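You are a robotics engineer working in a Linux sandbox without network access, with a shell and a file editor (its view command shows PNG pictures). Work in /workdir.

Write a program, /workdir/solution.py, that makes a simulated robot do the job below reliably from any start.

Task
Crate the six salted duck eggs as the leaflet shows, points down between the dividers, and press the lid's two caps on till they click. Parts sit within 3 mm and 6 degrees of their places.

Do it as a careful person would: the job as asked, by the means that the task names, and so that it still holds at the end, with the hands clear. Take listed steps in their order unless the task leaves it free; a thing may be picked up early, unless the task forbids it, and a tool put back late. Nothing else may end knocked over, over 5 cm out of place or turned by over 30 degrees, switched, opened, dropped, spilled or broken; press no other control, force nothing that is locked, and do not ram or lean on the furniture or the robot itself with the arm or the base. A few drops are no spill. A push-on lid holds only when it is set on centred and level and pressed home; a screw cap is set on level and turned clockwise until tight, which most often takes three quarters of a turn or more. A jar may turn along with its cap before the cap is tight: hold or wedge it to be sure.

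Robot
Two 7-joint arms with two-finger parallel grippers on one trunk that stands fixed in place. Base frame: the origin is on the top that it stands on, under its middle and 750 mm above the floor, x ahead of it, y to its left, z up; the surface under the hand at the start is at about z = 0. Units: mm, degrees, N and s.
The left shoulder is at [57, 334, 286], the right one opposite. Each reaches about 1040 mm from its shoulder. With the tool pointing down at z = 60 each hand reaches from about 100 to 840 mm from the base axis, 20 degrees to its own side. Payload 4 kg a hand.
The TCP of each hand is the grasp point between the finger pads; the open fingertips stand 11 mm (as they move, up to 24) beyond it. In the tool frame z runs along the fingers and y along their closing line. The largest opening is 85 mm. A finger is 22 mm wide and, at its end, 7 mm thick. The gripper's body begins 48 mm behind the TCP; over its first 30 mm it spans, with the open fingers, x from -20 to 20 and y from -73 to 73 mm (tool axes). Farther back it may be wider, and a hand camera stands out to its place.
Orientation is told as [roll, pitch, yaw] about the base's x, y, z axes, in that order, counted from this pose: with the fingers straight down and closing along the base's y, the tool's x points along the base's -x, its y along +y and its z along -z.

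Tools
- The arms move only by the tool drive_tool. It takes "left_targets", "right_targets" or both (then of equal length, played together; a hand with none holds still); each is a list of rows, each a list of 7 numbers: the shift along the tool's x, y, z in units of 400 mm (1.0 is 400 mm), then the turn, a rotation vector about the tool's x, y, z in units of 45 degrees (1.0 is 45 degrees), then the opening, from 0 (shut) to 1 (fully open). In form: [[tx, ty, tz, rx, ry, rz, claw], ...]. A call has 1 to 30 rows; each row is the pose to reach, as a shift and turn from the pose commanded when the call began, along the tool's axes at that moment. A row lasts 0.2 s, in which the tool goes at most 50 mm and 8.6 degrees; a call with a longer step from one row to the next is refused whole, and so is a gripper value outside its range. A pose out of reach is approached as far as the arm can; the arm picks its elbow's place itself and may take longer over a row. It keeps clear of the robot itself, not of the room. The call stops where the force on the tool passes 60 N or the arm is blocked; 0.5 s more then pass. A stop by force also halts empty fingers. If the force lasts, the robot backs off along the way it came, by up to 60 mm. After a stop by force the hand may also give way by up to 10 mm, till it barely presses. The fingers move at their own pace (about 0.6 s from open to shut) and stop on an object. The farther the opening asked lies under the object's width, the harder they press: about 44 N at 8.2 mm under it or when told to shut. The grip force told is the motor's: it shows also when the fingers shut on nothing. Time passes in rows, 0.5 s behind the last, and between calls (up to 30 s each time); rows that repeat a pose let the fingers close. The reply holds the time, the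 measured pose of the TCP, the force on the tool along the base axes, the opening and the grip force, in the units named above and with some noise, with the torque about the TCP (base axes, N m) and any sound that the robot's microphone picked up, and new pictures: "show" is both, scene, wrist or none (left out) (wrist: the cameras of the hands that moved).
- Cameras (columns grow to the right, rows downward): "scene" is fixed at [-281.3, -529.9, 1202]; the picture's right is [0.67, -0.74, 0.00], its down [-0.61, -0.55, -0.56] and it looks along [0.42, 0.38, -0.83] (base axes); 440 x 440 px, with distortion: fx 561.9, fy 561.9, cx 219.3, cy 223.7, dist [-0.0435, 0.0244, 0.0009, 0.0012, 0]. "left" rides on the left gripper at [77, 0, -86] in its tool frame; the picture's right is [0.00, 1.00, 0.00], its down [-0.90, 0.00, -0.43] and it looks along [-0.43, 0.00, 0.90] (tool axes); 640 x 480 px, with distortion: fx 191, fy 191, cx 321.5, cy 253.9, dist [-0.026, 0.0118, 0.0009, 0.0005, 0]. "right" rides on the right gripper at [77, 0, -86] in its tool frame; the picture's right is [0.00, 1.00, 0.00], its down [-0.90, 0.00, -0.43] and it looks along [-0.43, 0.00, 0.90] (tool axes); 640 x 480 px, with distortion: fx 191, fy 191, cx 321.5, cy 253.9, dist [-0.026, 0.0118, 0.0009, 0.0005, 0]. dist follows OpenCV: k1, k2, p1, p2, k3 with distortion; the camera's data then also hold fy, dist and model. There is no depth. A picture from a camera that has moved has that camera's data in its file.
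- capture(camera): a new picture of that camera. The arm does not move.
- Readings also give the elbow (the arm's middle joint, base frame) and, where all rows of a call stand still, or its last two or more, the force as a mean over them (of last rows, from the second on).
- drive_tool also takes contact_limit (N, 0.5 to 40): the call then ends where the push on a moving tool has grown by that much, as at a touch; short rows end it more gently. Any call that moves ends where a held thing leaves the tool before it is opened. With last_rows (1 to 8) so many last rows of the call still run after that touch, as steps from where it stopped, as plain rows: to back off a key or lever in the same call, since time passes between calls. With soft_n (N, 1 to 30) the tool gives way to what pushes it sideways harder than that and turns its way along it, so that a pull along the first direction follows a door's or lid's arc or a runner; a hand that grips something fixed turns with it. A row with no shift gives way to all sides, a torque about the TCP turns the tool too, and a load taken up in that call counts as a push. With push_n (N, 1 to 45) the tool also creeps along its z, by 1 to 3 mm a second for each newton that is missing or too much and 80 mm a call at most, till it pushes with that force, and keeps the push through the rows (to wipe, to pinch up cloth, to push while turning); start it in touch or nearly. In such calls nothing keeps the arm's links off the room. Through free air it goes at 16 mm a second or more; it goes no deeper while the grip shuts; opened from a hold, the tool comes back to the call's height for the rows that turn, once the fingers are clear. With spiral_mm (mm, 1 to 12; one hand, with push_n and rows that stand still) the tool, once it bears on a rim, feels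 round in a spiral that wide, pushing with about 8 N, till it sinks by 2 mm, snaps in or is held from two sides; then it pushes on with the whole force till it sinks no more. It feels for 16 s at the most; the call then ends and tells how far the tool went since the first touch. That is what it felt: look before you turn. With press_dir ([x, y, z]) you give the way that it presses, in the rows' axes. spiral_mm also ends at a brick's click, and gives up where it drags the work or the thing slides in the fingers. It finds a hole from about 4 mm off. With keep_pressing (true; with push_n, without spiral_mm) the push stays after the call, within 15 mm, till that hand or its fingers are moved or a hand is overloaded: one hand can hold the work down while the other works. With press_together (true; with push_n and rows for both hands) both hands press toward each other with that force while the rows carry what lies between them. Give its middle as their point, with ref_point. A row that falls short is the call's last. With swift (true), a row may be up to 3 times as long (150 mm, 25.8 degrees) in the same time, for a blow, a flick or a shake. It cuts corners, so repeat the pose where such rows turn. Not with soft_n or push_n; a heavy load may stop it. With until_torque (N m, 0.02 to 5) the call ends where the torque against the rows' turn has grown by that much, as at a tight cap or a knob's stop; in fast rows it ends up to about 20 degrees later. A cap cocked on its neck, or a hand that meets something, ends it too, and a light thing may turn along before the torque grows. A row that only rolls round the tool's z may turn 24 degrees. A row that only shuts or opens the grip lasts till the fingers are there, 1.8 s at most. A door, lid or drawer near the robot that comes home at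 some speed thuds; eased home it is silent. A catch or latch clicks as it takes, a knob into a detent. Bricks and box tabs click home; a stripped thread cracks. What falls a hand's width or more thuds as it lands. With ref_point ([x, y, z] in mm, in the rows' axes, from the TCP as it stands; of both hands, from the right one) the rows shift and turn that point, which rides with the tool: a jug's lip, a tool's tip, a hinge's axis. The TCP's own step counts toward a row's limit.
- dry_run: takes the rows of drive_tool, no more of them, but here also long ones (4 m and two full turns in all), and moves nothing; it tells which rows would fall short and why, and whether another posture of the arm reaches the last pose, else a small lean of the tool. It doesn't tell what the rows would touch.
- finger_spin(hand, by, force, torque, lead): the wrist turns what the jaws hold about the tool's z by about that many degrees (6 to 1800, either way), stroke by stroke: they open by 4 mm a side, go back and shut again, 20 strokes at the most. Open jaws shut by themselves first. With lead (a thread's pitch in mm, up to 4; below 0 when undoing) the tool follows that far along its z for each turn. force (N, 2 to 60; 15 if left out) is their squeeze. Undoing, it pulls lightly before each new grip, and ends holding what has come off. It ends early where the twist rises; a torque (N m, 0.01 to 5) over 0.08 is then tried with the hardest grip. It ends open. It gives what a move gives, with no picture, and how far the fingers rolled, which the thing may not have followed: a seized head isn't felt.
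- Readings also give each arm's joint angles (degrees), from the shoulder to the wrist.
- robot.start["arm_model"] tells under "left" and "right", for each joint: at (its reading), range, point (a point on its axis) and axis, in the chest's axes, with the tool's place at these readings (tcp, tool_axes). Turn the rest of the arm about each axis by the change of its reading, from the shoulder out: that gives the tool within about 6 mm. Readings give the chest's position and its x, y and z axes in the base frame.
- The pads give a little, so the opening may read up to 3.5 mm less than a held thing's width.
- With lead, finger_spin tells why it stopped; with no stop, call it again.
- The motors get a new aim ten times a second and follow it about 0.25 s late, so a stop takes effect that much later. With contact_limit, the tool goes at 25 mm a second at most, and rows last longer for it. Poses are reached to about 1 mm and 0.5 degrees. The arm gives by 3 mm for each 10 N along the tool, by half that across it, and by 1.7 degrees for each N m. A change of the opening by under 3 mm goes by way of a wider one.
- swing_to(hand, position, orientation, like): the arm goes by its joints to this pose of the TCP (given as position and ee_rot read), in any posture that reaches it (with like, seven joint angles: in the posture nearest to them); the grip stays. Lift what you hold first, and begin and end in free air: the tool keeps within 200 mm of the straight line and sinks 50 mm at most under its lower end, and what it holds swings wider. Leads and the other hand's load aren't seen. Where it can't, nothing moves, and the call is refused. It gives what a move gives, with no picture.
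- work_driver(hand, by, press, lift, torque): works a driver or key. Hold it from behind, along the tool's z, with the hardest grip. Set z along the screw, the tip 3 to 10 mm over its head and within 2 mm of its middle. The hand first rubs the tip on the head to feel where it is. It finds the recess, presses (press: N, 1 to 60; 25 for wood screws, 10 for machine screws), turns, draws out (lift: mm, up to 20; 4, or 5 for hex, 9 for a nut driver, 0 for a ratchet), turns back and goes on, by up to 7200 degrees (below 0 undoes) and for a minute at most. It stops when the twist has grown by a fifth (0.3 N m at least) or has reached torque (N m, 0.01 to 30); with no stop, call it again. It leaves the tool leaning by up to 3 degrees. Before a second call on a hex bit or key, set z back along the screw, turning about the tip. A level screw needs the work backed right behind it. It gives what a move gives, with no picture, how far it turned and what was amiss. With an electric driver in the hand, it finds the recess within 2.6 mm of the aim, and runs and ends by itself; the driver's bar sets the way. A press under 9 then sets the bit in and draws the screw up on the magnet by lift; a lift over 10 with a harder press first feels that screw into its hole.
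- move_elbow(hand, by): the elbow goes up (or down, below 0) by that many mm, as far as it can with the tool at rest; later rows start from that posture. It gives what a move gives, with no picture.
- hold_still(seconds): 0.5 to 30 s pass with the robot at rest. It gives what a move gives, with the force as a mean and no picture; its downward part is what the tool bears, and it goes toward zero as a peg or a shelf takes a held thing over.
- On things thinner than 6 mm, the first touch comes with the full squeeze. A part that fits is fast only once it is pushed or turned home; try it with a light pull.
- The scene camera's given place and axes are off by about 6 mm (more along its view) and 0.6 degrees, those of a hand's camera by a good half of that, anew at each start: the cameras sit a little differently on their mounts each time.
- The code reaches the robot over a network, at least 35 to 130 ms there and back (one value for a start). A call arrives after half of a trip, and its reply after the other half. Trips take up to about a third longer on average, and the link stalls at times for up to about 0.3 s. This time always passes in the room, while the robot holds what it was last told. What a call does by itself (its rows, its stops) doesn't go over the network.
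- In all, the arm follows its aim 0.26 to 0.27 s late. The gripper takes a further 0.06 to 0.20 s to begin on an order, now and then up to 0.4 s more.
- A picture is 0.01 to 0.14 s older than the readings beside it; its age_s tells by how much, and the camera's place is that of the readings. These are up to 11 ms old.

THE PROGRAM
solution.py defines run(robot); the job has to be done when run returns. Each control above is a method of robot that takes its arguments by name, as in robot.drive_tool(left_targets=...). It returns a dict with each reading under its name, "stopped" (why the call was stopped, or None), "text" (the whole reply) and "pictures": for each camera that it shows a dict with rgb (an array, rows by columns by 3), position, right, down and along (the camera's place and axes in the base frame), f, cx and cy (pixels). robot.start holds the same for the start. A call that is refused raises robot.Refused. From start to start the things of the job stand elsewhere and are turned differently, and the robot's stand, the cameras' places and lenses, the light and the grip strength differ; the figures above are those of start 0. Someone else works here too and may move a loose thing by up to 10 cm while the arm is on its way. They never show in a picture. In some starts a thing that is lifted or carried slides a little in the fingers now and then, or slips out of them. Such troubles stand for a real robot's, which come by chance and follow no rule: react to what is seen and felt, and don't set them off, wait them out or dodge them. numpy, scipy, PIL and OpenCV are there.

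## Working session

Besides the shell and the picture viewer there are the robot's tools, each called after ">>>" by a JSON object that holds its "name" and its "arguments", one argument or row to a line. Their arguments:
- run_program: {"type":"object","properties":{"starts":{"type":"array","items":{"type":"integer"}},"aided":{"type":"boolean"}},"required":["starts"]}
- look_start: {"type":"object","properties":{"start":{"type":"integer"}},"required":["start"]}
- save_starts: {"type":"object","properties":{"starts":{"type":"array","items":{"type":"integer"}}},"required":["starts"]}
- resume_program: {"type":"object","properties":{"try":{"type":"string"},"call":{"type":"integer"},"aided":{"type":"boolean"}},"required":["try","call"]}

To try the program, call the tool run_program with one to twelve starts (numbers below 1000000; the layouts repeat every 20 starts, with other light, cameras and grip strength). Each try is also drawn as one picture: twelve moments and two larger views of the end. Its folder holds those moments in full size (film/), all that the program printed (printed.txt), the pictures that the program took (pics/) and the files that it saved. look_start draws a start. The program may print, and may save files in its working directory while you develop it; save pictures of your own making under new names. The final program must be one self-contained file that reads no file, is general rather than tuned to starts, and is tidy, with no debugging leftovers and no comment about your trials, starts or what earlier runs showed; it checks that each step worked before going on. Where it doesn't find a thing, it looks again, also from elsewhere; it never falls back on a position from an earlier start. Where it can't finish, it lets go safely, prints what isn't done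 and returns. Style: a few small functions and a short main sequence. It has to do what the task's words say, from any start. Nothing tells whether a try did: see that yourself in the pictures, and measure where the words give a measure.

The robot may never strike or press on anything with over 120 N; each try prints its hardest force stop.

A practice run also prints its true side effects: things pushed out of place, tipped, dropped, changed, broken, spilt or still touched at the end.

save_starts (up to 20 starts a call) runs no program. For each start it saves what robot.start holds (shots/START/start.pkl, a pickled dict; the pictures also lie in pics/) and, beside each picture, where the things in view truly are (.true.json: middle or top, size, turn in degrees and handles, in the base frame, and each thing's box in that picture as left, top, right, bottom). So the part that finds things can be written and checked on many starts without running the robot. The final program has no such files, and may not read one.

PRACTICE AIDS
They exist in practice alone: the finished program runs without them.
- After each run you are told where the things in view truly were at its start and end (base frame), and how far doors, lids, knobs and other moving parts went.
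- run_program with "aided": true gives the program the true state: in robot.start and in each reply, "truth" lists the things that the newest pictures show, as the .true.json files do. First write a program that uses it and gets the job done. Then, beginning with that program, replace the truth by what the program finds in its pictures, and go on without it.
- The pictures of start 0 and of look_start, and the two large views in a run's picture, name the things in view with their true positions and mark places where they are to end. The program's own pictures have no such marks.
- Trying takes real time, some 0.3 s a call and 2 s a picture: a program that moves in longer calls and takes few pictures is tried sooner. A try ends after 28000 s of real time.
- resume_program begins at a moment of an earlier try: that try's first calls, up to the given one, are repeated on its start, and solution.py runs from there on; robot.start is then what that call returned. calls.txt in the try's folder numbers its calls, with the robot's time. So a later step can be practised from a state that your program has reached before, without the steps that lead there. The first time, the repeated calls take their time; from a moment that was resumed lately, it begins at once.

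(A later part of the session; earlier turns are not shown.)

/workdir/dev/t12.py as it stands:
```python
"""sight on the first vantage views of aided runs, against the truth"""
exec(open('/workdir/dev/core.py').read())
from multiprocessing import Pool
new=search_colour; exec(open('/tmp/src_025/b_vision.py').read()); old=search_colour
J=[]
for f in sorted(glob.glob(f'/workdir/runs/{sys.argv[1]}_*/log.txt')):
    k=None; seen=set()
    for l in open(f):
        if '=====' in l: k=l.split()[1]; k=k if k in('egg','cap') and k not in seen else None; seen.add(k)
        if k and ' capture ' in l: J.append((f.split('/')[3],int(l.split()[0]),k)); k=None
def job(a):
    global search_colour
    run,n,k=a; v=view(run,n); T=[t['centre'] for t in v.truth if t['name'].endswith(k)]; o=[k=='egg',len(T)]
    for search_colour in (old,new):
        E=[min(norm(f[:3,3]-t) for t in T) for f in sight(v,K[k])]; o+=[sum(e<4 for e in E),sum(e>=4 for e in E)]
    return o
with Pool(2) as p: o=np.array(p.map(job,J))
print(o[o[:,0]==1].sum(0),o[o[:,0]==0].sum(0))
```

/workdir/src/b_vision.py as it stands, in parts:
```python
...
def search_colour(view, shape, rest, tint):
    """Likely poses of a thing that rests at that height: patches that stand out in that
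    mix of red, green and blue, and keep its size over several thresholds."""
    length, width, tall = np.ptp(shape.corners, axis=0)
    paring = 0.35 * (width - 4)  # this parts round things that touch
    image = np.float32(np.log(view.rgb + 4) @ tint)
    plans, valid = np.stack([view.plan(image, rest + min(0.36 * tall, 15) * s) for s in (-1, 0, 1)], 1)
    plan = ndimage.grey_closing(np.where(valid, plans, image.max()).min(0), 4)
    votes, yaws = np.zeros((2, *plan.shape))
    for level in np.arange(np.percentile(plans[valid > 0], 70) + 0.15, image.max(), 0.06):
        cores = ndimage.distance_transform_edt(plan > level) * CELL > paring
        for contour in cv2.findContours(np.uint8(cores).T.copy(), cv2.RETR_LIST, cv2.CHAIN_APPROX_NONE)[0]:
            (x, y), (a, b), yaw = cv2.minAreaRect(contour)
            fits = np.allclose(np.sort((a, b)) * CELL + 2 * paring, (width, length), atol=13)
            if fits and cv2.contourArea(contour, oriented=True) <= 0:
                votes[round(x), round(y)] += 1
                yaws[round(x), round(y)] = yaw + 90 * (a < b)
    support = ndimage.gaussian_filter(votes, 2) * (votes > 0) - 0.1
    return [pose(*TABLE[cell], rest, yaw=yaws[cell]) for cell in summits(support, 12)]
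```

```bash
cd /workdir && sed -i 's/paring = 0.35 \* (width - 4)/paring = 0.35 * (width - 3)/' src/b_vision.py && sed -i "s/k in('egg','cap') and/k in('egg','cap','long','short') and/; s/t\['name'\].endswith(k)\]; o=\[k=='egg'/t['name'].endswith(K[k].name)]; o=[['egg','cap','long','short'].index(k)/; s/^print(o\[o.*/print([o[o[:,0]==k,1:].sum(0) for k in range(4)])/" dev/t12.py && OMP_NUM_THREADS=1 python3 dev/t12.py '02[02359]' && dev/B dev/x_slip.py
```

```text
[array([162, 134,   0, 144,   0]), array([50, 50,  0, 50,  0]), array([31, 31,  1, 31,  1]), array([54, 42,  9, 42,  7])]
```

>>> {"name": "run_program", "arguments": {
  "starts": [41,49,46],
  "aided": true
}}

```text
start 41: the program ran to its end; ended at 999 s after 513 calls; force stops 0; side effects: none; picture: runs/030_start41/film.png
truly, at the start (base frame, mm): egg crate middle [296.0, 2.0, 51.0], turned -76.0 degrees; salted duck egg middle [277.0, 339.0, 40.0], turned -93.0 degrees; salted duck egg middle [273.0, 239.0, 40.0], turned -93.0 degrees; salted duck egg middle [362.0, 335.0, 40.0], turned -93.0 degrees; salted duck egg middle [357.0, 235.0, 40.0], turned -93.0 degrees; salted duck egg middle [447.0, 331.0, 40.0], turned -93.0 degrees; salted duck egg middle [442.0, 231.0, 40.0], turned -93.0 degrees; long divider middle [287.0, -266.0, 29.0], turned -90.0 degrees; short divider middle [232.0, -239.0, 29.0], turned 0.0 degrees; short divider middle [231.0, -371.0, 29.0], turned 0.0 degrees; slatted lid middle [431.0, -307.0, 43.0], turned -90.0 degrees; post cap middle [281.0, -391.0, 18.0], turned -90.0 degrees; post cap middle [325.0, -416.0, 18.0], turned -90.0 degrees; crate parts board middle [361.0, -306.0, 15.0], turned -90.0 degrees; egg crate leaflet middle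 [650.0, 22.0, 133.0], turned -90.0 degrees; egg board middle [375.0, 285.0, 15.0], turned -93.0 degrees
truly, at the end (base frame, mm): egg crate middle [294.0, 0.0, 51.0], turned -76.0 degrees; salted duck egg middle [337.0, -49.0, 43.0], turned -76.0 degrees; salted duck egg middle [279.0, -63.0, 44.0], turned 25.0 degrees; salted duck egg middle [323.0, 8.0, 44.0], turned -126.0 degrees; salted duck egg middle [265.0, -7.0, 44.0], turned -171.0 degrees; salted duck egg middle [309.0, 63.0, 44.0], turned -127.0 degrees; salted duck egg middle [251.0, 50.0, 43.0], turned 163.0 degrees; long divider middle [294.0, 0.0, 30.0], turned -76.0 degrees; short divider middle [302.0, -27.0, 30.0], turned 104.0 degrees; short divider middle [287.0, 28.0, 30.0], turned -76.0 degrees; slatted lid middle [294.0, 0.0, 76.0], turned -76.0 degrees; post cap middle [270.0, 95.0, 98.0], turned -160.0 degrees; post cap middle [318.0, -95.0, 98.0], turned -29.0 degrees; crate parts board middle [359.0, -306.0, 15.0], turned -90.0 degrees; egg board middle [375.0, 287.0, 15.0], turned -93.0 degrees
truly, parts that move: meal box front wall turns from 90 (shut) to 0 (open) degrees: 0 at the start, 0 to 0 on the way, 0 at the end; meal box left outer wall turns from 90 (shut) to 0 (open) degrees: -0 at the start, -0 to -0 on the way, -0 at the end; meal box right outer wall turns from 90 (shut) to 0 (open) degrees: -0 at the start, -0 to -0 on the way, -0 at the end
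Trying again: egg dropped at row 5
Trying again: the egg is not where it was expected
Trying again: the egg is not where it was expected
Trying again: the egg is not where it was expected
Trying again: the egg is not where it was expected
Trying again: the egg is not where it was expected
Trying again: egg dropped at row 6
Trying again: cap dropped at row 2
The crate is packed and both caps have clicked.

start 49: the program ran to its end; ended at 1009 s after 469 calls; force stops 0; side effects: none; picture: runs/030_start49/film.png
truly, at the start (base frame, mm): egg crate middle [281.0, -11.0, 51.0], turned -67.0 degrees; salted duck egg middle [267.0, 359.0, 40.0], turned -90.0 degrees; salted duck egg middle [266.0, 259.0, 40.0], turned -90.0 degrees; salted duck egg middle [352.0, 359.0, 40.0], turned -90.0 degrees; salted duck egg middle [351.0, 259.0, 40.0], turned -90.0 degrees; salted duck egg middle [437.0, 358.0, 40.0], turned -90.0 degrees; salted duck egg middle [436.0, 258.0, 40.0], turned -90.0 degrees; long divider middle [277.0, -262.0, 29.0], turned -91.0 degrees; short divider middle [223.0, -235.0, 29.0], turned -1.0 degrees; short divider middle [220.0, -366.0, 29.0], turned -1.0 degrees; slatted lid middle [421.0, -305.0, 43.0], turned -91.0 degrees; post cap middle [269.0, -387.0, 18.0], turned -91.0 degrees; post cap middle [308.0, -427.0, 18.0], turned -88.0 degrees; crate parts board middle [351.0, -303.0, 15.0], turned -91.0 degrees; egg crate leaflet middle [633.0, 31.0, 133.0], turned -89.0 degrees; egg board middle [367.0, 309.0, 15.0], turned -90.0 degrees
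truly, at the end (base frame, mm): egg crate middle [278.0, -12.0, 51.0], turned -67.0 degrees; salted duck egg middle [328.0, -54.0, 44.0], turned -83.0 degrees; salted duck egg middle [271.0, 134.0, 22.0], turned -155.0 degrees; salted duck egg middle [305.0, 0.0, 43.0], turned -157.0 degrees; salted duck egg middle [251.0, -23.0, 43.0], turned 174.0 degrees; salted duck egg middle [352.0, 259.0, 41.0], turned 49.0 degrees; salted duck egg middle [397.0, 247.0, 30.0], turned -19.0 degrees; long divider middle [279.0, -12.0, 30.0], turned -67.0 degrees; short divider middle [290.0, -39.0, 30.0], turned 113.0 degrees; short divider middle [268.0, 15.0, 30.0], turned -67.0 degrees; slatted lid middle [422.0, -305.0, 43.0], turned -91.0 degrees; post cap middle [270.0, -387.0, 18.0], turned -91.0 degrees; post cap middle [309.0, -427.0, 18.0], turned -88.0 degrees; egg board middle [368.0, 310.0, 15.0], turned -90.0 degrees; crate parts board middle [352.0, -303.0, 15.0], turned -91.0 degrees; egg crate leaflet middle [633.0, 31.0, 133.0], turned -89.0 degrees
Trying again: egg dropped at row 3
Trying again: the left hand was stopped on its way
Trying again: the fingers met something by the egg
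Trying again: egg dropped at row 4
Trying again: the egg is not where it was expected
Trying again: the fingers met something by the egg
Trying again: the egg is not where it was expected
Trying again: the egg is not where it was expected
Trying again: the egg is not where it was expected
Trying again: the fingers met something by the egg
Trying again: the fingers met something by the egg
Trying again: the fingers met something by the egg
Trying again: the left hand was stopped on its way
Trying again: the fingers met something by the egg
Trying again: the left hand was stopped on its way
Trying again: the fingers met something by the egg
Trying again: the fingers met something by the egg
Stopped: the egg is not where it was expected. Not done: egg, egg, egg, lid, cap, cap

start 46: the program ran to its end; ended at 881 s after 432 calls; force stops 0; side effects: asin egg5 is still touched; picture: runs/030_start46/film.png
truly, at the start (base frame, mm): egg crate middle [294.0, 33.0, 51.0], turned -98.0 degrees; salted duck egg middle [219.0, 358.0, 40.0], turned -92.0 degrees; salted duck egg middle [216.0, 258.0, 40.0], turned -92.0 degrees; salted duck egg middle [304.0, 355.0, 40.0], turned -92.0 degrees; salted duck egg middle [301.0, 255.0, 40.0], turned -92.0 degrees; salted duck egg middle [389.0, 352.0, 40.0], turned -92.0 degrees; salted duck egg middle [386.0, 252.0, 40.0], turned -92.0 degrees; long divider middle [221.0, -272.0, 29.0], turned -87.0 degrees; short divider middle [165.0, -249.0, 29.0], turned 3.0 degrees; short divider middle [171.0, -381.0, 29.0], turned 3.0 degrees; slatted lid middle [368.0, -305.0, 43.0], turned -87.0 degrees; post cap middle [222.0, -397.0, 18.0], turned -87.0 degrees; post cap middle [268.0, -420.0, 18.0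], turned -87.0 degrees; egg crate leaflet middle [596.0, 9.0, 133.0], turned -90.0 degrees; egg board middle [318.0, 304.0, 15.0], turned -92.0 degrees; crate parts board middle [298.0, -308.0, 15.0], turned -87.0 degrees
truly, at the end (base frame, mm): egg crate middle [291.0, 33.0, 51.0], turned -97.0 degrees; salted duck egg middle [313.0, -28.0, 43.0], turned -99.0 degrees; salted duck egg middle [255.0, -21.0, 43.0], turned -38.0 degrees; salted duck egg middle [321.0, 30.0, 43.0], turned 83.0 degrees; salted duck egg middle [328.0, 87.0, 43.0], turned -8.0 degrees; salted duck egg middle [297.0, 258.0, 40.0], turned 91.0 degrees; salted duck egg middle [300.0, 255.0, 101.0], turned -12.0 degrees; long divider middle [292.0, 33.0, 30.0], turned -98.0 degrees; short divider middle [288.0, 4.0, 30.0], turned 83.0 degrees; short divider middle [296.0, 62.0, 30.0], turned -97.0 degrees; slatted lid middle [367.0, -305.0, 43.0], turned -87.0 degrees; post cap middle [222.0, -398.0, 18.0], turned -87.0 degrees; post cap middle [268.0, -420.0, 18.0], turned -87.0 degrees; egg board middle [316.0, 306.0, 15.0], turned -92.0 degrees; crate parts board middle [297.0, -308.0, 15.0], turned -87.0 degrees; egg crate leaflet middle [596.0, 9.0, 133.0], turned -90.0 degrees
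Trying again: the long divider is not in the fingers
Trying again: egg dropped at row 3
Trying again: the egg is not in the fingers
Trying again: egg dropped at row 2
Trying again: the egg is not where it was expected
Trying again: the egg is not where it was expected
Trying again: the egg is not where it was expected
Trying again: the egg is not where it was expected
Trying again: the egg is not where it was expected
Trying again: the left hand was stopped on its way
Trying again: the left hand was stopped on its way
Trying again: the left hand was stopped on its way
Trying again: the left hand was stopped on its way
Trying again: the left hand was stopped on its way
Trying again: the left hand was stopped on its way
Stopped: the left hand was stopped on its way. Not done: egg, egg, lid, cap, cap
Trying again: the left hand was stopped on its way
Trying again: the left hand was stopped on its way
Trying again: the left hand was stopped on its way
Trying again: the left hand was stopped on its way
Trying again: the left hand was stopped on its way
The hands are not clear: the left hand was stopped on its way
```

```bash
cd /workdir && dev/S 30 | sed -E 's/\| j1[^|]*\| j1[^|]*//; s/\| low.*//; s/Trying again: //' | cut -c1-200 | grep -v "where it was"; X=TRUE dev/L 030_start46 395 408; grep -B4 "PRINT.*\(met some\|stopped on\)" runs/030_start49/log.txt | grep -E "drive" | grep -E "stopped|reach" | sed -E "s/ j \[[^]]*\]//; s/\{[^}]*\}//" | cut -c1-160
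```

```text
030_start41 | tilts 7.7/8 1.6/2 3.8/5 1.5/1 1.9/1 12.1/11 1.1/2 1.0/2 2.2/2 
   153 drive l 303.7  [321.9, 145.5, 174.1] [-0.1, -0.2, 127.5]  g 57.7 0.0 j [39, 12, 5, 120, -1, 47, 18] heard: thud
   @153 egg dropped at row 5
   @256 fallen egg [331.2 152.5  23.8] 58 score 0.56 true [331.0, 152.0, 23.0] 60
   264 drive l 508.1  [350.7, 298.4, 194.8] [-0.5, 22.6, 101.5]  g 56.9 0.1 j [-41, 9, -26, 126, -24, 48, 110] heard: thud
   @264 egg dropped at row 6
   @274 fallen egg [447.1 334.3  39.9] 5 score 0.80 true [448.0, 334.0, 40.0] 0
   @280 fallen egg [442.6 234.5  40.6] 5 score 0.76 true [443.0, 234.0, 40.0] 0
   @286 fallen egg [477.7  86.3  22.1] 92 score 0.66 true [478.0, 87.0, 23.0] 91
   @306 fallen egg [362.6 336.1  40.4] 14 score 0.81 true [363.0, 336.0, 40.0] 11
   @325 fallen egg [360.9 338.5  40.6] 8 score 0.82 true [361.0, 338.0, 41.0] 5
   @331 fallen egg [442.3 234.4  40.5] 5 score 0.80 true [442.0, 234.0, 40.0] 0
   460 drive r 907.7  [274.6, -323.0, 176.0] [-0.1, 8.9, -68.7]  g 35.4 0.1 j [-20, 2, -11, 133, -9, 49, 126] heard: thud
   @460 cap dropped at row 2
   FINAL 0/0 0/0 2/0 1/1 1/2 1/2 1/4 1/1 0/0 0/0 0/0 0/0
030_start46 | tilts 13.8/12 1.6/2 1.5/1 2.3/3 15.0/14 2.5/3 
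   34 drive l 90.1  [220.7, -272.1, 93.3] [-0.1, -0.2, 93.0]  g 0.0 16.2 j [74, 53, 0, 61, 0, 65, 11] stopped in row 5 (left hand): the held thing left the tool
   @35 the long divider is not in the fingers
   171 drive l 331.0  [365.3, 289.0, 176.4] [-0.3, 0.0, 151.4]  g 57.1 0.0 j [33, 11, 30, 123, -7, 47, 29] heard: thud
   @171 egg dropped at row 3
   230 drive l 439.8  [221.6, 261.2, 100.0] [-0.2, 19.8, 14.7]  g 36.4 0.3 j [-5, 21, -17, 136, -4, 40, 156] stopped in row 5 (left hand): the held thing left the tool
   @231 the egg is not in the fingers
   242 drive r 468.7  [231.2, 154.4, 172.4] [0.0, 0.1, -85.3]  g 57.0 0.0 j [70, 34, 0, 84, 0, 61, 24] heard: thud
   @242 egg dropped at row 2
   @334 fallen egg [327.9 315.6  30.8] 73 score 0.84 true [328.0, 315.0, 30.0] 76
   @354 fallen egg [299.5 254.5  40.3] 13 score 0.80 true [300.0, 254.0, 40.0] 10
   @373 fallen egg [296.3 257.7  40.6] 9 score 0.82 true [297.0, 257.0, 41.0] 12
   @379 fallen egg [386.6 248.6  41.1] 28 score 0.79 true [387.0, 248.0, 41.0] 29
   387 drive l 767.0  [375.6, 244.5, 193.2] [1.8, -12.7, 104.2]  g 39.1 0.9 j [20, 17, -4, 110, 11, 62, 45] stopped in row 7 (left hand): the held thing left the tool
   @387 the left hand was stopped on its way
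   @395 fallen egg [296.9 257.9  40.3] 9 score 0.80 true [297.0, 257.0, 41.0] 11
   @401 fallen egg [383.9 249.8  40.8] 19 score 0.84 true [384.0, 249.0, 41.0] 18
   @410 the left hand was stopped on its way
   @412 the left hand was stopped on its way
   @414 the left hand was stopped on its way
   @416 the left hand was stopped on its way
   @418 the left hand was stopped on its way
   @420 Stopped: the left hand was stopped on its way. Not done: egg, egg, lid, cap, cap
   @422 the left hand was stopped on its way
   @424 the left hand was stopped on its way
   @426 the left hand was stopped on its way
   @428 the left hand was stopped on its way
   @430 the left hand was stopped on its way
   @432 The hands are not clear: the left hand was stopped on its way
   FINAL 1/0 1/0 1/0 60/2 1/2 58/3 1/1 0/3 0/2 348/0 540/0 348/0
030_start49 | tilts 9.8/10 0.8/1 3.6/4 0.9/1 0.9/1 
   @151 egg dropped at row 3
   161 drive l 317.2  [376.3, 178.0, 173.5] [-0.1, 0.1, 162.0]  g 35.6 0.1 j [43, 16, 22, 116, -7, 49, 1] stopped in row 7 (left hand): the held thing left the tool
   @161 the left hand was stopped on its way
   @167 the fingers met something by the egg
   216 drive r 403.7  [270.3, 139.5, 175.5] [-0.2, 0.0, -139.7]  g 57.9 0.0 j [66, 34, 0, 84, 0, 61, -24] heard: thud
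   @216 egg dropped at row 4
   @258 the fingers met something by the egg
   @294 fallen egg [361.9 304.3  29.2] 79 score 0.84 true [362.0, 304.0, 30.0] 78
   @298 the fingers met something by the egg
   @306 fallen egg [361.9 304.3  29.1] 79 score 0.82 true [362.0, 304.0, 30.0] 78
   @310 the fingers met something by the egg
   @318 fallen egg [361.8 304.2  29.1] 79 score 0.82 true [362.0, 304.0, 30.0] 78
   @322 the fingers met something by the egg
   @330 fallen egg [362.  304.5  29.4] 79 score 0.82 true [362.0, 304.0, 30.0] 78
   @349 fallen egg [353.1 259.3  40.3] 8 score 0.78 true [353.0, 259.0, 41.0] 4
   @355 fallen egg [279.5 144.6  47.3] 96 score 0.32 true [271.0, 134.0, 22.0] 78
   @361 fallen egg [270.6 133.2  20.1] 81 score 0.64 true [271.0, 134.0, 22.0] 78
   364 drive l 719.0 {'contact_limit': 6} [265.5, 134.4, 127.0] [2.5, -19.8, -25.5]  g 64.7 0.0 j [-3, 36, -86, 145, 77, 55, 65] left : row 8 (row 8: joint 4 at its end ; short by 5.0 mm and 0.0 degre
   @364 the left hand was stopped on its way
   @374 fallen egg [353.  259.3  40.5] 8 score 0.76 true [353.0, 259.0, 41.0] 4
   @380 fallen egg [397.2 247.2  29.8] 89 score 0.82 true [397.0, 247.0, 30.0] 91
   @384 the fingers met something by the egg
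   @392 fallen egg [352.6 259.4  40. ] 9 score 0.78 true [352.0, 259.0, 41.0] 6
   @398 fallen egg [284.3 151.5  51.4] 143 score 0.28 true [271.0, 134.0, 22.0] 78
   @404 fallen egg [270.7 133.2  19.8] 80 score 0.63 true [271.0, 134.0, 22.0] 78
   407 drive l 840.1 {'contact_limit': 6} [265.4, 134.8, 135.8] [0.0, -19.6, -24.1]  g 64.9 0.1 j [-10, 30, -86, 144, 74, 46, 71] left : row 6 (row 6: joint 4 at its end ; short by 5.0 mm and 0.0 degr
   @407 the left hand was stopped on its way
   @417 fallen egg [352.7 259.4  40.4] 9 score 0.76 true [352.0, 259.0, 41.0] 6
   @423 fallen egg [396.9 247.2  29.9] 89 score 0.78 true [397.0, 247.0, 30.0] 91
   @427 the fingers met something by the egg
   @435 fallen egg [352.3 259.2  40.1] 10 score 0.76 true [352.0, 259.0, 41.0] 7
   @441 fallen egg [286.1 147.2  39.4] 64 score 0.30 true [271.0, 134.0, 22.0] 78
   @447 fallen egg [397.1 247.4  29.6] 89 score 0.82 true [397.0, 247.0, 30.0] 91
   @451 the fingers met something by the egg
   @459 fallen egg [351.5 259.5  40.2] 10 score 0.76 true [352.0, 259.0, 41.0] 8
   @465 fallen egg [270.9 133.3  20.8] 118 score 0.53 true [271.0, 134.0, 22.0] 78
   FINAL 1/0 1/0 1/0 58/1 58/1 1/1 1/1 58/1 1/1 328/0 473/0 299/0
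    fit 3 [45 45 62] [296.9 257.9  40.4  -4.4   8.  153.5] d [ 0.1  0.5 -2.4 -4.4  8.   0.1] score 0.80
    fit 3 [45 45 62] [296.9 257.9  40.3  -4.5   8.2 153.5] d [-0.  -0.  -0.  -0.   0.2  0. ] score 0.80
    fit 3 [45 45 62] [296.9 257.9  40.4  -4.5   8.  153.5] d [ 0.   0.   0.  -0.1 -0.1 -0. ] score 0.80
    fit 3 [45 45 62] [296.9 257.9  40.4  -4.2   7.8 153.5] d [ 0.   0.   0.   0.3 -0.2 -0. ] score 0.80
    fit 3 [45 45 62] [296.9 257.9  40.3  -4.3   7.9 153.5] d [-0.  -0.  -0.  -0.1  0.2 -0. ] score 0.80
    fit 3 [45 45 62] [296.  257.8  45.4 178.9   4.4 153.2] d [ 0.9 -1.1 -2.6 -1.1 -4.4  0.3] score 0.73
    fit 3 [45 45 62] [296.  257.8  45.4 179.    4.2 153.3] d [-0.  -0.  -0.   0.1  0.2 -0.1] score 0.73
    fit 3 [45 45 62] [296.  257.8  45.4 178.9   4.1 153.3] d [ 0.   0.   0.  -0.1  0.1 -0. ] score 0.73
    fit 3 [45 45 62] [296.  257.8  45.4 178.8   4.1 153.3] d [-0.   0.  -0.  -0.1  0.1 -0. ] score 0.73
    fit 3 [45 45 62] [296.  257.8  45.4 179.    4.3 153.3] d [-0.  -0.   0.   0.2 -0.2 -0. ] score 0.73
    fit 3 [45 45 62] [301.2 256.1  41.5  -3.9  44.9 157. ] d [  0.5   0.2  -4.6  -8.2 -35.    3.1] score 0.57
    fit 3 [45 45 62] [301.2 256.4  41.5  -5.5  45.3 157. ] d [ 0.1 -0.3  0.1 -1.6  0.4 -0. ] score 0.60
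    fit 3 [45 45 62] [301.2 256.4  41.6  -5.4  45.7 156.9] d [-0.1  0.  -0.   0.1  0.4  0. ] score 0.60
    fit 3 [45 45 62] [301.1 256.4  41.5  -5.5  45.3 157. ] d [ 0.1 -0.   0.  -0.1 -0.4 -0. ] score 0.59
    fit 3 [45 45 62] [301.2 256.4  41.5  -5.7  45.5 157. ] d [-0.   0.  -0.  -0.1  0.2  0. ] score 0.60
    fit 3 [45 45 62] [ 303.3  259.3   44.6    8.5   69.2 -160.5] d [ -2.8   1.   -5.7   7.4 -10.8   0.4] score 0.50
    fit 3 [45 45 62] [ 303.   258.1   43.6   13.6   61.3 -163.4] d [ 1.1  1.1  0.1  7.7 -8.  -0.2] score 0.52
    fit 3 [45 45 62] [ 303.   257.9   43.5   14.6   61.4 -163.7] d [ 0.1  0.2 -0.   1.3  0.  -0.1] score 0.51
    fit 3 [45 45 62] [ 303.   257.8   43.6   15.    61.7 -163.6] d [-0.   0.   0.   0.4  0.3 -0. ] score 0.52
    fit 3 [45 45 62] [ 303.   257.8   43.6   15.1   61.7 -163.6] d [-0.1  0.  -0.   0.1  0.1 -0. ] score 0.52
    fit 3 [45 45 62] [ 297.5  263.    40.2   -0.8   49.9 -108.7] d [  1.8  -1.8  -4.7  -9.8 -29.7   5.8] score 0.56
    fit 3 [45 45 62] [ 297.5  262.9   40.4    0.8   47.3 -108.1] d [-0.   0.   0.2  1.2 -2.6  0.4] score 0.58
    fit 3 [45 45 62] [ 297.5  262.8   40.3    0.9   47.5 -108.1] d [ 0.1 -0.  -0.   0.2  0.2 -0. ] score 0.57
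    fit 3 [45 45 62] [ 297.4  262.8   40.3    0.7   47.2 -107.9] d [-0.  -0.  -0.  -0.4 -0.3  0.1] score 0.58
    fit 3 [45 45 62] [ 297.4  262.8   40.3    0.9   47.2 -107.9] d [ 0.   0.   0.   0.2  0.1 -0. ] score 0.57
    fit 3 [45 45 62] [293.7 264.8  44.4  -4.2  84.7 -76.1] d [-2.8 -1.3 -6.8  0.3  4.7 -0.4] score 0.40
    fit 3 [45 45 62] [ 292.   264.1   45.5 -110.7   87.9 -170.3] d [ -1.   -1.9   0.1 -12.4   5.6  -1.7] score 0.40
    fit 3 [45 45 62] [ 291.8  263.6   46.5 -169.5   81.5  133.8] d [-1.  -0.4  0.3 -3.   7.5 -0. ] score 0.40
    fit 3 [45 45 62] [ 291.9  263.6   47.1 -172.7   77.2  130.7] d [-0.6  0.   0.  -0.2  4.3 -0.1] score 0.39
    fit 3 [45 45 62] [ 291.9  263.5   46.9 -174.6   76.1  130.3] d [ 0.2 -0.1  0.1 -1.5  1.1 -0. ] score 0.38
    fit 3 [45 45 62] [288.9 259.4  40.1 -15.2  85.  -26. ] d [  1.3  -2.7  -8.4 -15.8   5.    0. ] score 0.38
    fit 3 [45 45 62] [288.8 259.   39.8 -12.1  83.7 -19.1] d [ 0.3 -0.4  0.  -3.7 -1.4  0.4] score 0.40
    fit 3 [45 45 62] [288.8 258.9  39.9 -13.   83.2 -19.1] d [-0.  -0.1 -0.  -1.  -0.5 -0.1] score 0.40
    fit 3 [45 45 62] [288.8 258.8  39.8 -13.5  83.1 -19. ] d [ 0.1 -0.1  0.  -0.5 -0.1 -0. ] score 0.40
    fit 3 [45 45 62] [288.8 258.8  39.8 -13.8  83.1 -19.1] d [ 0.1 -0.1 -0.  -0.2  0.  -0. ] score 0.40
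    fit 3 [45 45 62] [ 291.1  253.4   45.  -170.1   81.8 -127.5] d [ -3.5  -2.8  -6.9 -25.2  16.8  -4.8] score 0.38
    fit 3 [45 45 62] [ 291.1  253.4   44.8 -170.3   80.4 -128.1] d [ 0.2  0.   0.1  0.4  1.4 -0.1] score 0.39
    fit 3 [45 45 62] [ 291.2  253.3   44.8 -170.7   80.2 -128.3] d [-0.  -0.1  0.  -0.3  0.2 -0. ] score 0.40
    fit 3 [45 45 62] [ 291.2  253.5   45.1 -170.4   81.3 -127.1] d [-0.2  0.1  0.1 -0.9 -1.1 -0. ] score 0.40
    fit 3 [45 45 62] [ 291.2  253.3   44.9 -170.5   80.5 -127.8] d [ 0.2 -0.1 -0.1  0.7  0.7 -0. ] score 0.40
    fit 3 [45 45 62] [296.1 257.3  47.3  -8.6  46.9  63.1] d [ -4.6   0.6  -0.7  -8.2 -33.1  -0.3] score 0.42
    fit 3 [45 45 62] [294.9 253.2  40.6 -11.8  33.7  64.9] d [  2.    0.4  -7.6  -4.3 -13.3  -0.5] score 0.62
    fit 3 [45 45 62] [294.8 253.2  40.6 -11.8  33.9  64.8] d [ 0.   0.  -0.1  0.1  0.2 -0.1] score 0.63
    fit 3 [45 45 62] [294.9 253.2  40.6 -12.2  33.8  64.7] d [ 0.  -0.1  0.  -0.3 -0.1 -0.1] score 0.61
    fit 3 [45 45 62] [294.9 253.2  40.6 -11.9  33.8  64.7] d [-0.   0.1 -0.   0.2 -0.1 -0. ] score 0.62
    fit 3 [45 45 62] [297.9 250.4  44.3  -2.8  66.7 106.7] d [ -2.8   1.8  -7.3  -1.1 -13.3  -0.7] score 0.45
    fit 3 [45 45 62] [297.8 250.3  44.4  -2.3  66.4 106.3] d [-0.   0.1 -0.   0.9 -0.3 -0.2] score 0.45
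    fit 3 [45 45 62] [297.8 250.3  44.4  -2.7  66.6 105.9] d [ 0.  -0.  -0.   0.   0.1 -0.2] score 0.44
    fit 3 [45 45 62] [297.9 250.4  44.4  -3.   66.9 105.8] d [ 0.  -0.1  0.  -0.3  0.3  0. ] score 0.45
    fit 3 [45 45 62] [297.9 250.4  44.3  -3.2  67.  105.8] d [ 0.  -0.   0.  -0.2  0.1  0. ] score 0.45
    PRINT fallen egg [296.9 257.9  40.3] 9 score 0.80 true [297.0, 257.0, 41.0] 11
396 drive l 792.4  [378.3, 225.3, 150.4] [-0.1, -0.1, 75.9] F [0.3, -0.2, -0.2] g 85.3 0.1
398 drive l 796.1  [407.1, 243.1, 149.8] [0.3, 0.1, 165.9] F [-0.3, 0.9, 0.2] g 85.3 0.0
400 drive l 800.0  [390.7, 274.5, 150.0] [0.1, 0.0, -104.0] F [0.0, 1.0, 0.6] g 85.3 0.0
    fit 3 [45 45 62] [383.9 249.8  40.8   0.8 -18.7  90.5] d [  0.3   0.   -7.5   0.8 -18.7   0.5] score 0.84
    fit 3 [45 45 62] [383.9 249.8  40.8   1.  -18.8  90.6] d [ 0.   0.   0.   0.2 -0.1  0.1] score 0.84
    fit 3 [45 45 62] [383.9 249.8  40.8   0.9 -18.7  90.6] d [-0.  -0.  -0.  -0.1  0.2  0. ] score 0.84
    fit 3 [45 45 62] [383.9 249.8  40.8   1.  -18.9  90.6] d [ 0.   0.  -0.   0.  -0.2  0. ] score 0.84
    fit 3 [45 45 62] [383.9 249.8  40.8   0.9 -18.9  90.6] d [-0. -0.  0. -0.  0.  0.] score 0.84
    fit 3 [45 45 62] [ 384.2  248.    46.6 -177.1  -19.3   89.7] d [-1.5  0.3  1.8  2.9 19.3  0.3] score 0.72
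    fit 3 [45 45 62] [ 384.2  247.9   46.8 -176.3  -21.1   89.6] d [-0.   0.  -0.2  0.8  1.8  0. ] score 0.72
    fit 3 [45 45 62] [ 384.3  248.    46.8 -176.2  -21.3   89.5] d [ 0.   0.  -0.   0.1  0.2  0. ] score 0.72
    fit 3 [45 45 62] [ 384.2  247.9   46.8 -176.2  -21.4   89.4] d [-0.  -0.   0.  -0.   0.1  0. ] score 0.72
    fit 3 [45 45 62] [ 384.2  248.    46.8 -176.3  -21.2   89.5] d [ 0.   0.   0.  -0.1 -0.2  0. ] score 0.73
    fit 3 [45 45 62] [383.1 243.2  39.2  10.9  74.2  93.9] d [ 8.   0.8 -7.8  7.1 -5.8  1.1] score 0.37
    fit 3 [45 45 62] [382.5 241.7  41.1  10.   53.7  87.2] d [ -2.3   0.5  -1.    5.2 -20.6  -0.1] score 0.46
    fit 3 [45 45 62] [382.5 241.7  41.2   6.9  47.1  85.7] d [-0.   0.   0.1 -2.  -6.7  0.2] score 0.46
    fit 3 [45 45 62] [382.7 241.9  41.2   4.3  41.8  85. ] d [ 0.1 -0.2  0.2 -2.1 -5.4  0.1] score 0.47
    fit 3 [45 45 62] [382.9 242.2  41.1   3.1  38.5  84.7] d [ 0.2 -0.1  0.2 -1.  -3.3  0. ] score 0.47
    fit 3 [45 45 62] [388.8 241.8  45.2 -22.8  85.4 106.9] d [ 1.6  2.  -9.3  5.   5.9 -2.2] score 0.31
    fit 3 [45 45 62] [389.4 241.8  44.1 -11.1  65.2 125.7] d [  1.1  -0.4  -0.4  -6.8 -20.5  -0. ] score 0.39
    fit 3 [45 45 62] [391.6 244.4  45.2 -34.8  65.5 123.6] d [ -0.6  -3.4   0.6 -21.7   0.5  -0.8] score 0.44
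    fit 3 [45 45 62] [391.7 244.9  45.2 -37.1  64.9 124.4] d [ 0.1 -0.5  0.1 -3.1 -0.7 -0.1] score 0.46
    fit 3 [45 45 62] [391.7 245.1  45.4 -38.   64.9 124.3] d [-0.1 -0.2  0.  -0.8  0.  -0. ] score 0.47
    fit 3 [45 45 62] [392.1 249.3  47.3 -18.8  82.3 176. ] d [ -0.4   0.2  -8.3 -14.9   2.3  -0.5] score 0.47
    fit 3 [45 45 62] [392.1 249.2  47.4 -23.4  83.3 170.5] d [-0.2  0.1  0.   0.9  1.1 -0.3] score 0.45
    fit 3 [45 45 62] [392.2 249.2  47.6 -27.1  84.1 166.9] d [-0.2  0.  -0.  -0.1  0.9 -0. ] score 0.46
    fit 3 [45 45 62] [392.2 249.2  47.6 -24.8  83.5 169.1] d [ 0.   0.1  0.   0.2 -0.6 -0. ] score 0.46
    fit 3 [45 45 62] [392.2 249.2  47.5 -26.1  83.8 167.6] d [ 0.1 -0.  -0.   0.1  0.4 -0. ] score 0.46
    fit 3 [45 45 62] [ 386.2  251.7   40.9   -7.2   37.4 -131.2] d [  6.8   0.1  -4.4 -12.4 -42.5   4.1] score 0.60
    fit 3 [45 45 62] [ 383.9  249.8   40.8  -12.1   14.4 -127.9] d [  2.4  -0.7   1.6  -6.4 -23.2   0.3] score 0.83
    fit 3 [45 45 62] [ 383.8  249.8   40.8  -12.1   14.2 -127.8] d [ 0.  -0.  -0.  -0.  -0.2  0. ] score 0.84
    fit 3 [45 45 62] [ 383.8  249.8   40.8  -12.1   14.1 -127.8] d [ 0.   0.  -0.  -0.  -0.1  0. ] score 0.84
    fit 3 [45 45 62] [ 383.9  249.8   40.8  -12.1   14.2 -127.8] d [-0. -0.  0.  0.  0.  0.] score 0.84
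    fit 3 [45 45 62] [384.3 251.   40.9   1.2  27.7 -92. ] d [  7.1   0.4  -2.7   4.4 -52.2  -2.9] score 0.70
    fit 3 [45 45 62] [383.9 249.8  40.9  -1.7  18.6 -92.1] d [ 1.1 -0.4  0.5 -2.8 -9.1  0.1] score 0.85
    fit 3 [45 45 62] [383.9 249.8  40.8  -1.6  18.5 -92. ] d [ 0.   0.  -0.   0.1 -0.1  0.1] score 0.84
    fit 3 [45 45 62] [383.9 249.8  40.9  -1.6  18.6 -92. ] d [-0.   0.   0.  -0.   0.1  0. ] score 0.84
    fit 3 [45 45 62] [383.9 249.8  40.8  -1.6  18.5 -92. ] d [ 0.  -0.  -0.  -0.  -0.1  0. ] score 0.84
    fit 3 [45 45 62] [379.2 254.1  46.8  11.4  78.1 -44.2] d [ 0.4 -0.1 -6.8 10.7 -1.8  0.2] score 0.42
    fit 3 [45 45 62] [382.4 254.4  44.1  17.1  59.1 -57.1] d [  3.    2.6   1.   18.3 -19.3  -3. ] score 0.44
    fit 3 [45 45 62] [383.8 249.8  40.9   4.8  18.5 -68.7] d [  5.2  -0.5   2.6  -4.6 -41.4   0.3] score 0.83
    fit 3 [45 45 62] [383.9 249.8  40.8   5.6  18.  -68.7] d [ 0.1  0.1 -0.   0.8 -0.6  0. ] score 0.84
    fit 3 [45 45 62] [383.9 249.8  40.8   5.6  17.8 -68.7] d [ 0.  -0.  -0.  -0.  -0.1  0. ] score 0.84
    fit 3 [45 45 62] [ 377.5  247.4   47.7  176.    68.5 -173.2] d [ -0.5  -2.1  -6.4 -11.9  31.3  -2.9] score 0.35
    fit 3 [45 45 62] [ 377.5  247.2   47.8  175.6   67.7 -172.3] d [-0.1 -0.2 -0.  -1.3  0.8 -0.3] score 0.38
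    fit 3 [45 45 62] [ 377.8  247.1   48.1  175.8   65.6 -171.5] d [-0.3 -0.1  0.1 -0.5  2.1 -0.2] score 0.38
    fit 3 [45 45 62] [ 377.6  247.3   47.9  176.3   66.9 -172. ] d [ 0.2  0.2 -0.   1.  -1.2  0.1] score 0.38
    fit 3 [45 45 62] [ 377.7  247.3   48.   176.2   66.2 -172. ] d [-0.1 -0.1  0.  -0.2  0.6  0. ] score 0.37
    fit 3 [45 45 62] [ 379.3  243.9   47.7 -179.8   69.9 -139. ] d [-0.6 -0.7 -7.3  4.7 30.   1.6] score 0.35
    fit 3 [45 45 62] [ 380.4  244.8   48.8  178.1   55.2 -138.5] d [-1.5 -0.   1.  -2.6 14.7 -0.4] score 0.35
    fit 3 [45 45 62] [ 383.6  246.9   48.9  169.2   22.7 -135.5] d [ -2.3  -0.7   3.  -11.4  32.5  -2. ] score 0.51
    fit 3 [45 45 62] [ 384.2  247.9   46.7  162.7   13.4 -133.8] d [-0.3 -0.1  2.4 -7.   9.4  0.1] score 0.72
    fit 3 [45 45 62] [ 384.2  248.    46.7  162.5   13.3 -133.8] d [-0.   0.   0.1 -0.3  0.2  0. ] score 0.73
    PRINT fallen egg [383.9 249.8  40.8] 19 score 0.84 true [384.0, 249.0, 41.0] 18
402 drive l 809.0  [384.1, 242.2, 159.2] [-0.6, -18.7, 95.6] F [0.8, -0.7, -0.3] g 65.4 0.0
403 drive l 811.6 cl6 [384.7, 244.2, 109.5] [-0.5, -18.7, 95.7] F [0.0, 0.5, -0.3] g 65.4 0.1
    fit 1 [45 45 62] [383.9 249.7  40.8  -0.6 -18.7  95.2] d [-0.1 -0.   0.  -0.1  0.  -0.2] score 0.70
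405 drive l 814.4 cl4 [385.1, 242.7, 60.2] [-0.5, -18.8, 95.1] F [0.9, -0.3, -0.2] g 58.0 0.0
    fit 1 [45 45 62] [383.8 249.2  40.8  -0.6 -18.7  95.5] d [-0.5  0.2  0.2  0.1 -0.   0.3] score 0.65
407 drive l 816.1  [385.1, 242.6, 60.6] [-0.5, -18.8, 95.1] F [1.6, -0.5, 0.5] g 45.4 16.3
408 drive l 817.7  [383.5, 243.2, 100.8] [-0.5, -18.7, 95.1] F [0.3, 0.7, -1.3] g 45.4 15.9
161 drive l 317.2  [376.3, 178.0, 173.5] [-0.1, 0.1, 162.0] F [-0.5, 0.3, 0.4] g 35.6 0.1 stopped in row 7 (left hand): the held thing left the tool; the comman
167 drive l 327.4  [352.6, 360.9, 66.4] [0.1, 0.1, 179.9] F [0.0, 0.3, -1.1] g 58.5 0.2 stopped in row 10 (left hand): TOUCH
258 drive l 478.1  [368.4, 305.2, 62.0] [0.0, 0.3, 180.0] F [-0.5, 0.2, 1.5] g 58.6 0.1 stopped in row 11 (left hand): TOUCH
298 drive l 548.4  [369.2, 305.8, 69.0] [-6.8, -19.7, -144.2] F [0.9, -0.2, -0.4] g 58.3 0.0 stopped in row 9 (left hand): TOUCH
310 drive l 576.4  [368.5, 307.4, 62.1] [-3.7, -20.1, -146.0] F [0.4, -0.5, 1.0] g 57.9 0.0 stopped in row 10 (left hand): TOUCH
322 drive l 604.3  [366.1, 310.4, 54.3] [5.8, -19.8, -150.9] F [-0.4, -0.1, 0.2] g 58.3 0.1 stopped in row 12 (left hand): TOUCH
364 drive l 719.0  [265.5, 134.4, 127.0] [2.5, -19.8, -25.5] F [-0.9, -0.4, -0.4] g 64.7 0.0 left hand out of reach, approached as far as the arm can: row 8 (ro
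384 drive l 773.7  [395.7, 241.0, 87.0] [1.7, -20.0, 70.9] F [0.9, -0.2, -0.3] g 58.0 0.1 stopped in row 5 (left hand): TOUCH
407 drive l 840.1  [265.4, 134.8, 135.8] [0.0, -19.6, -24.1] F [0.5, 0.7, 0.0] g 64.9 0.1 left hand out of reach, approached as far as the arm can: row 6 (row 6
427 drive l 895.6  [396.5, 241.9, 85.8] [2.1, -20.1, 70.9] F [-0.1, 0.5, -0.1] g 57.8 0.0 stopped in row 5 (left hand): TOUCH
451 drive l 961.7  [394.7, 241.3, 87.5] [-3.0, -19.9, 72.5] F [-0.1, 0.4, -0.6] g 58.0 0.1 stopped in row 4 (left hand): TOUCH
```

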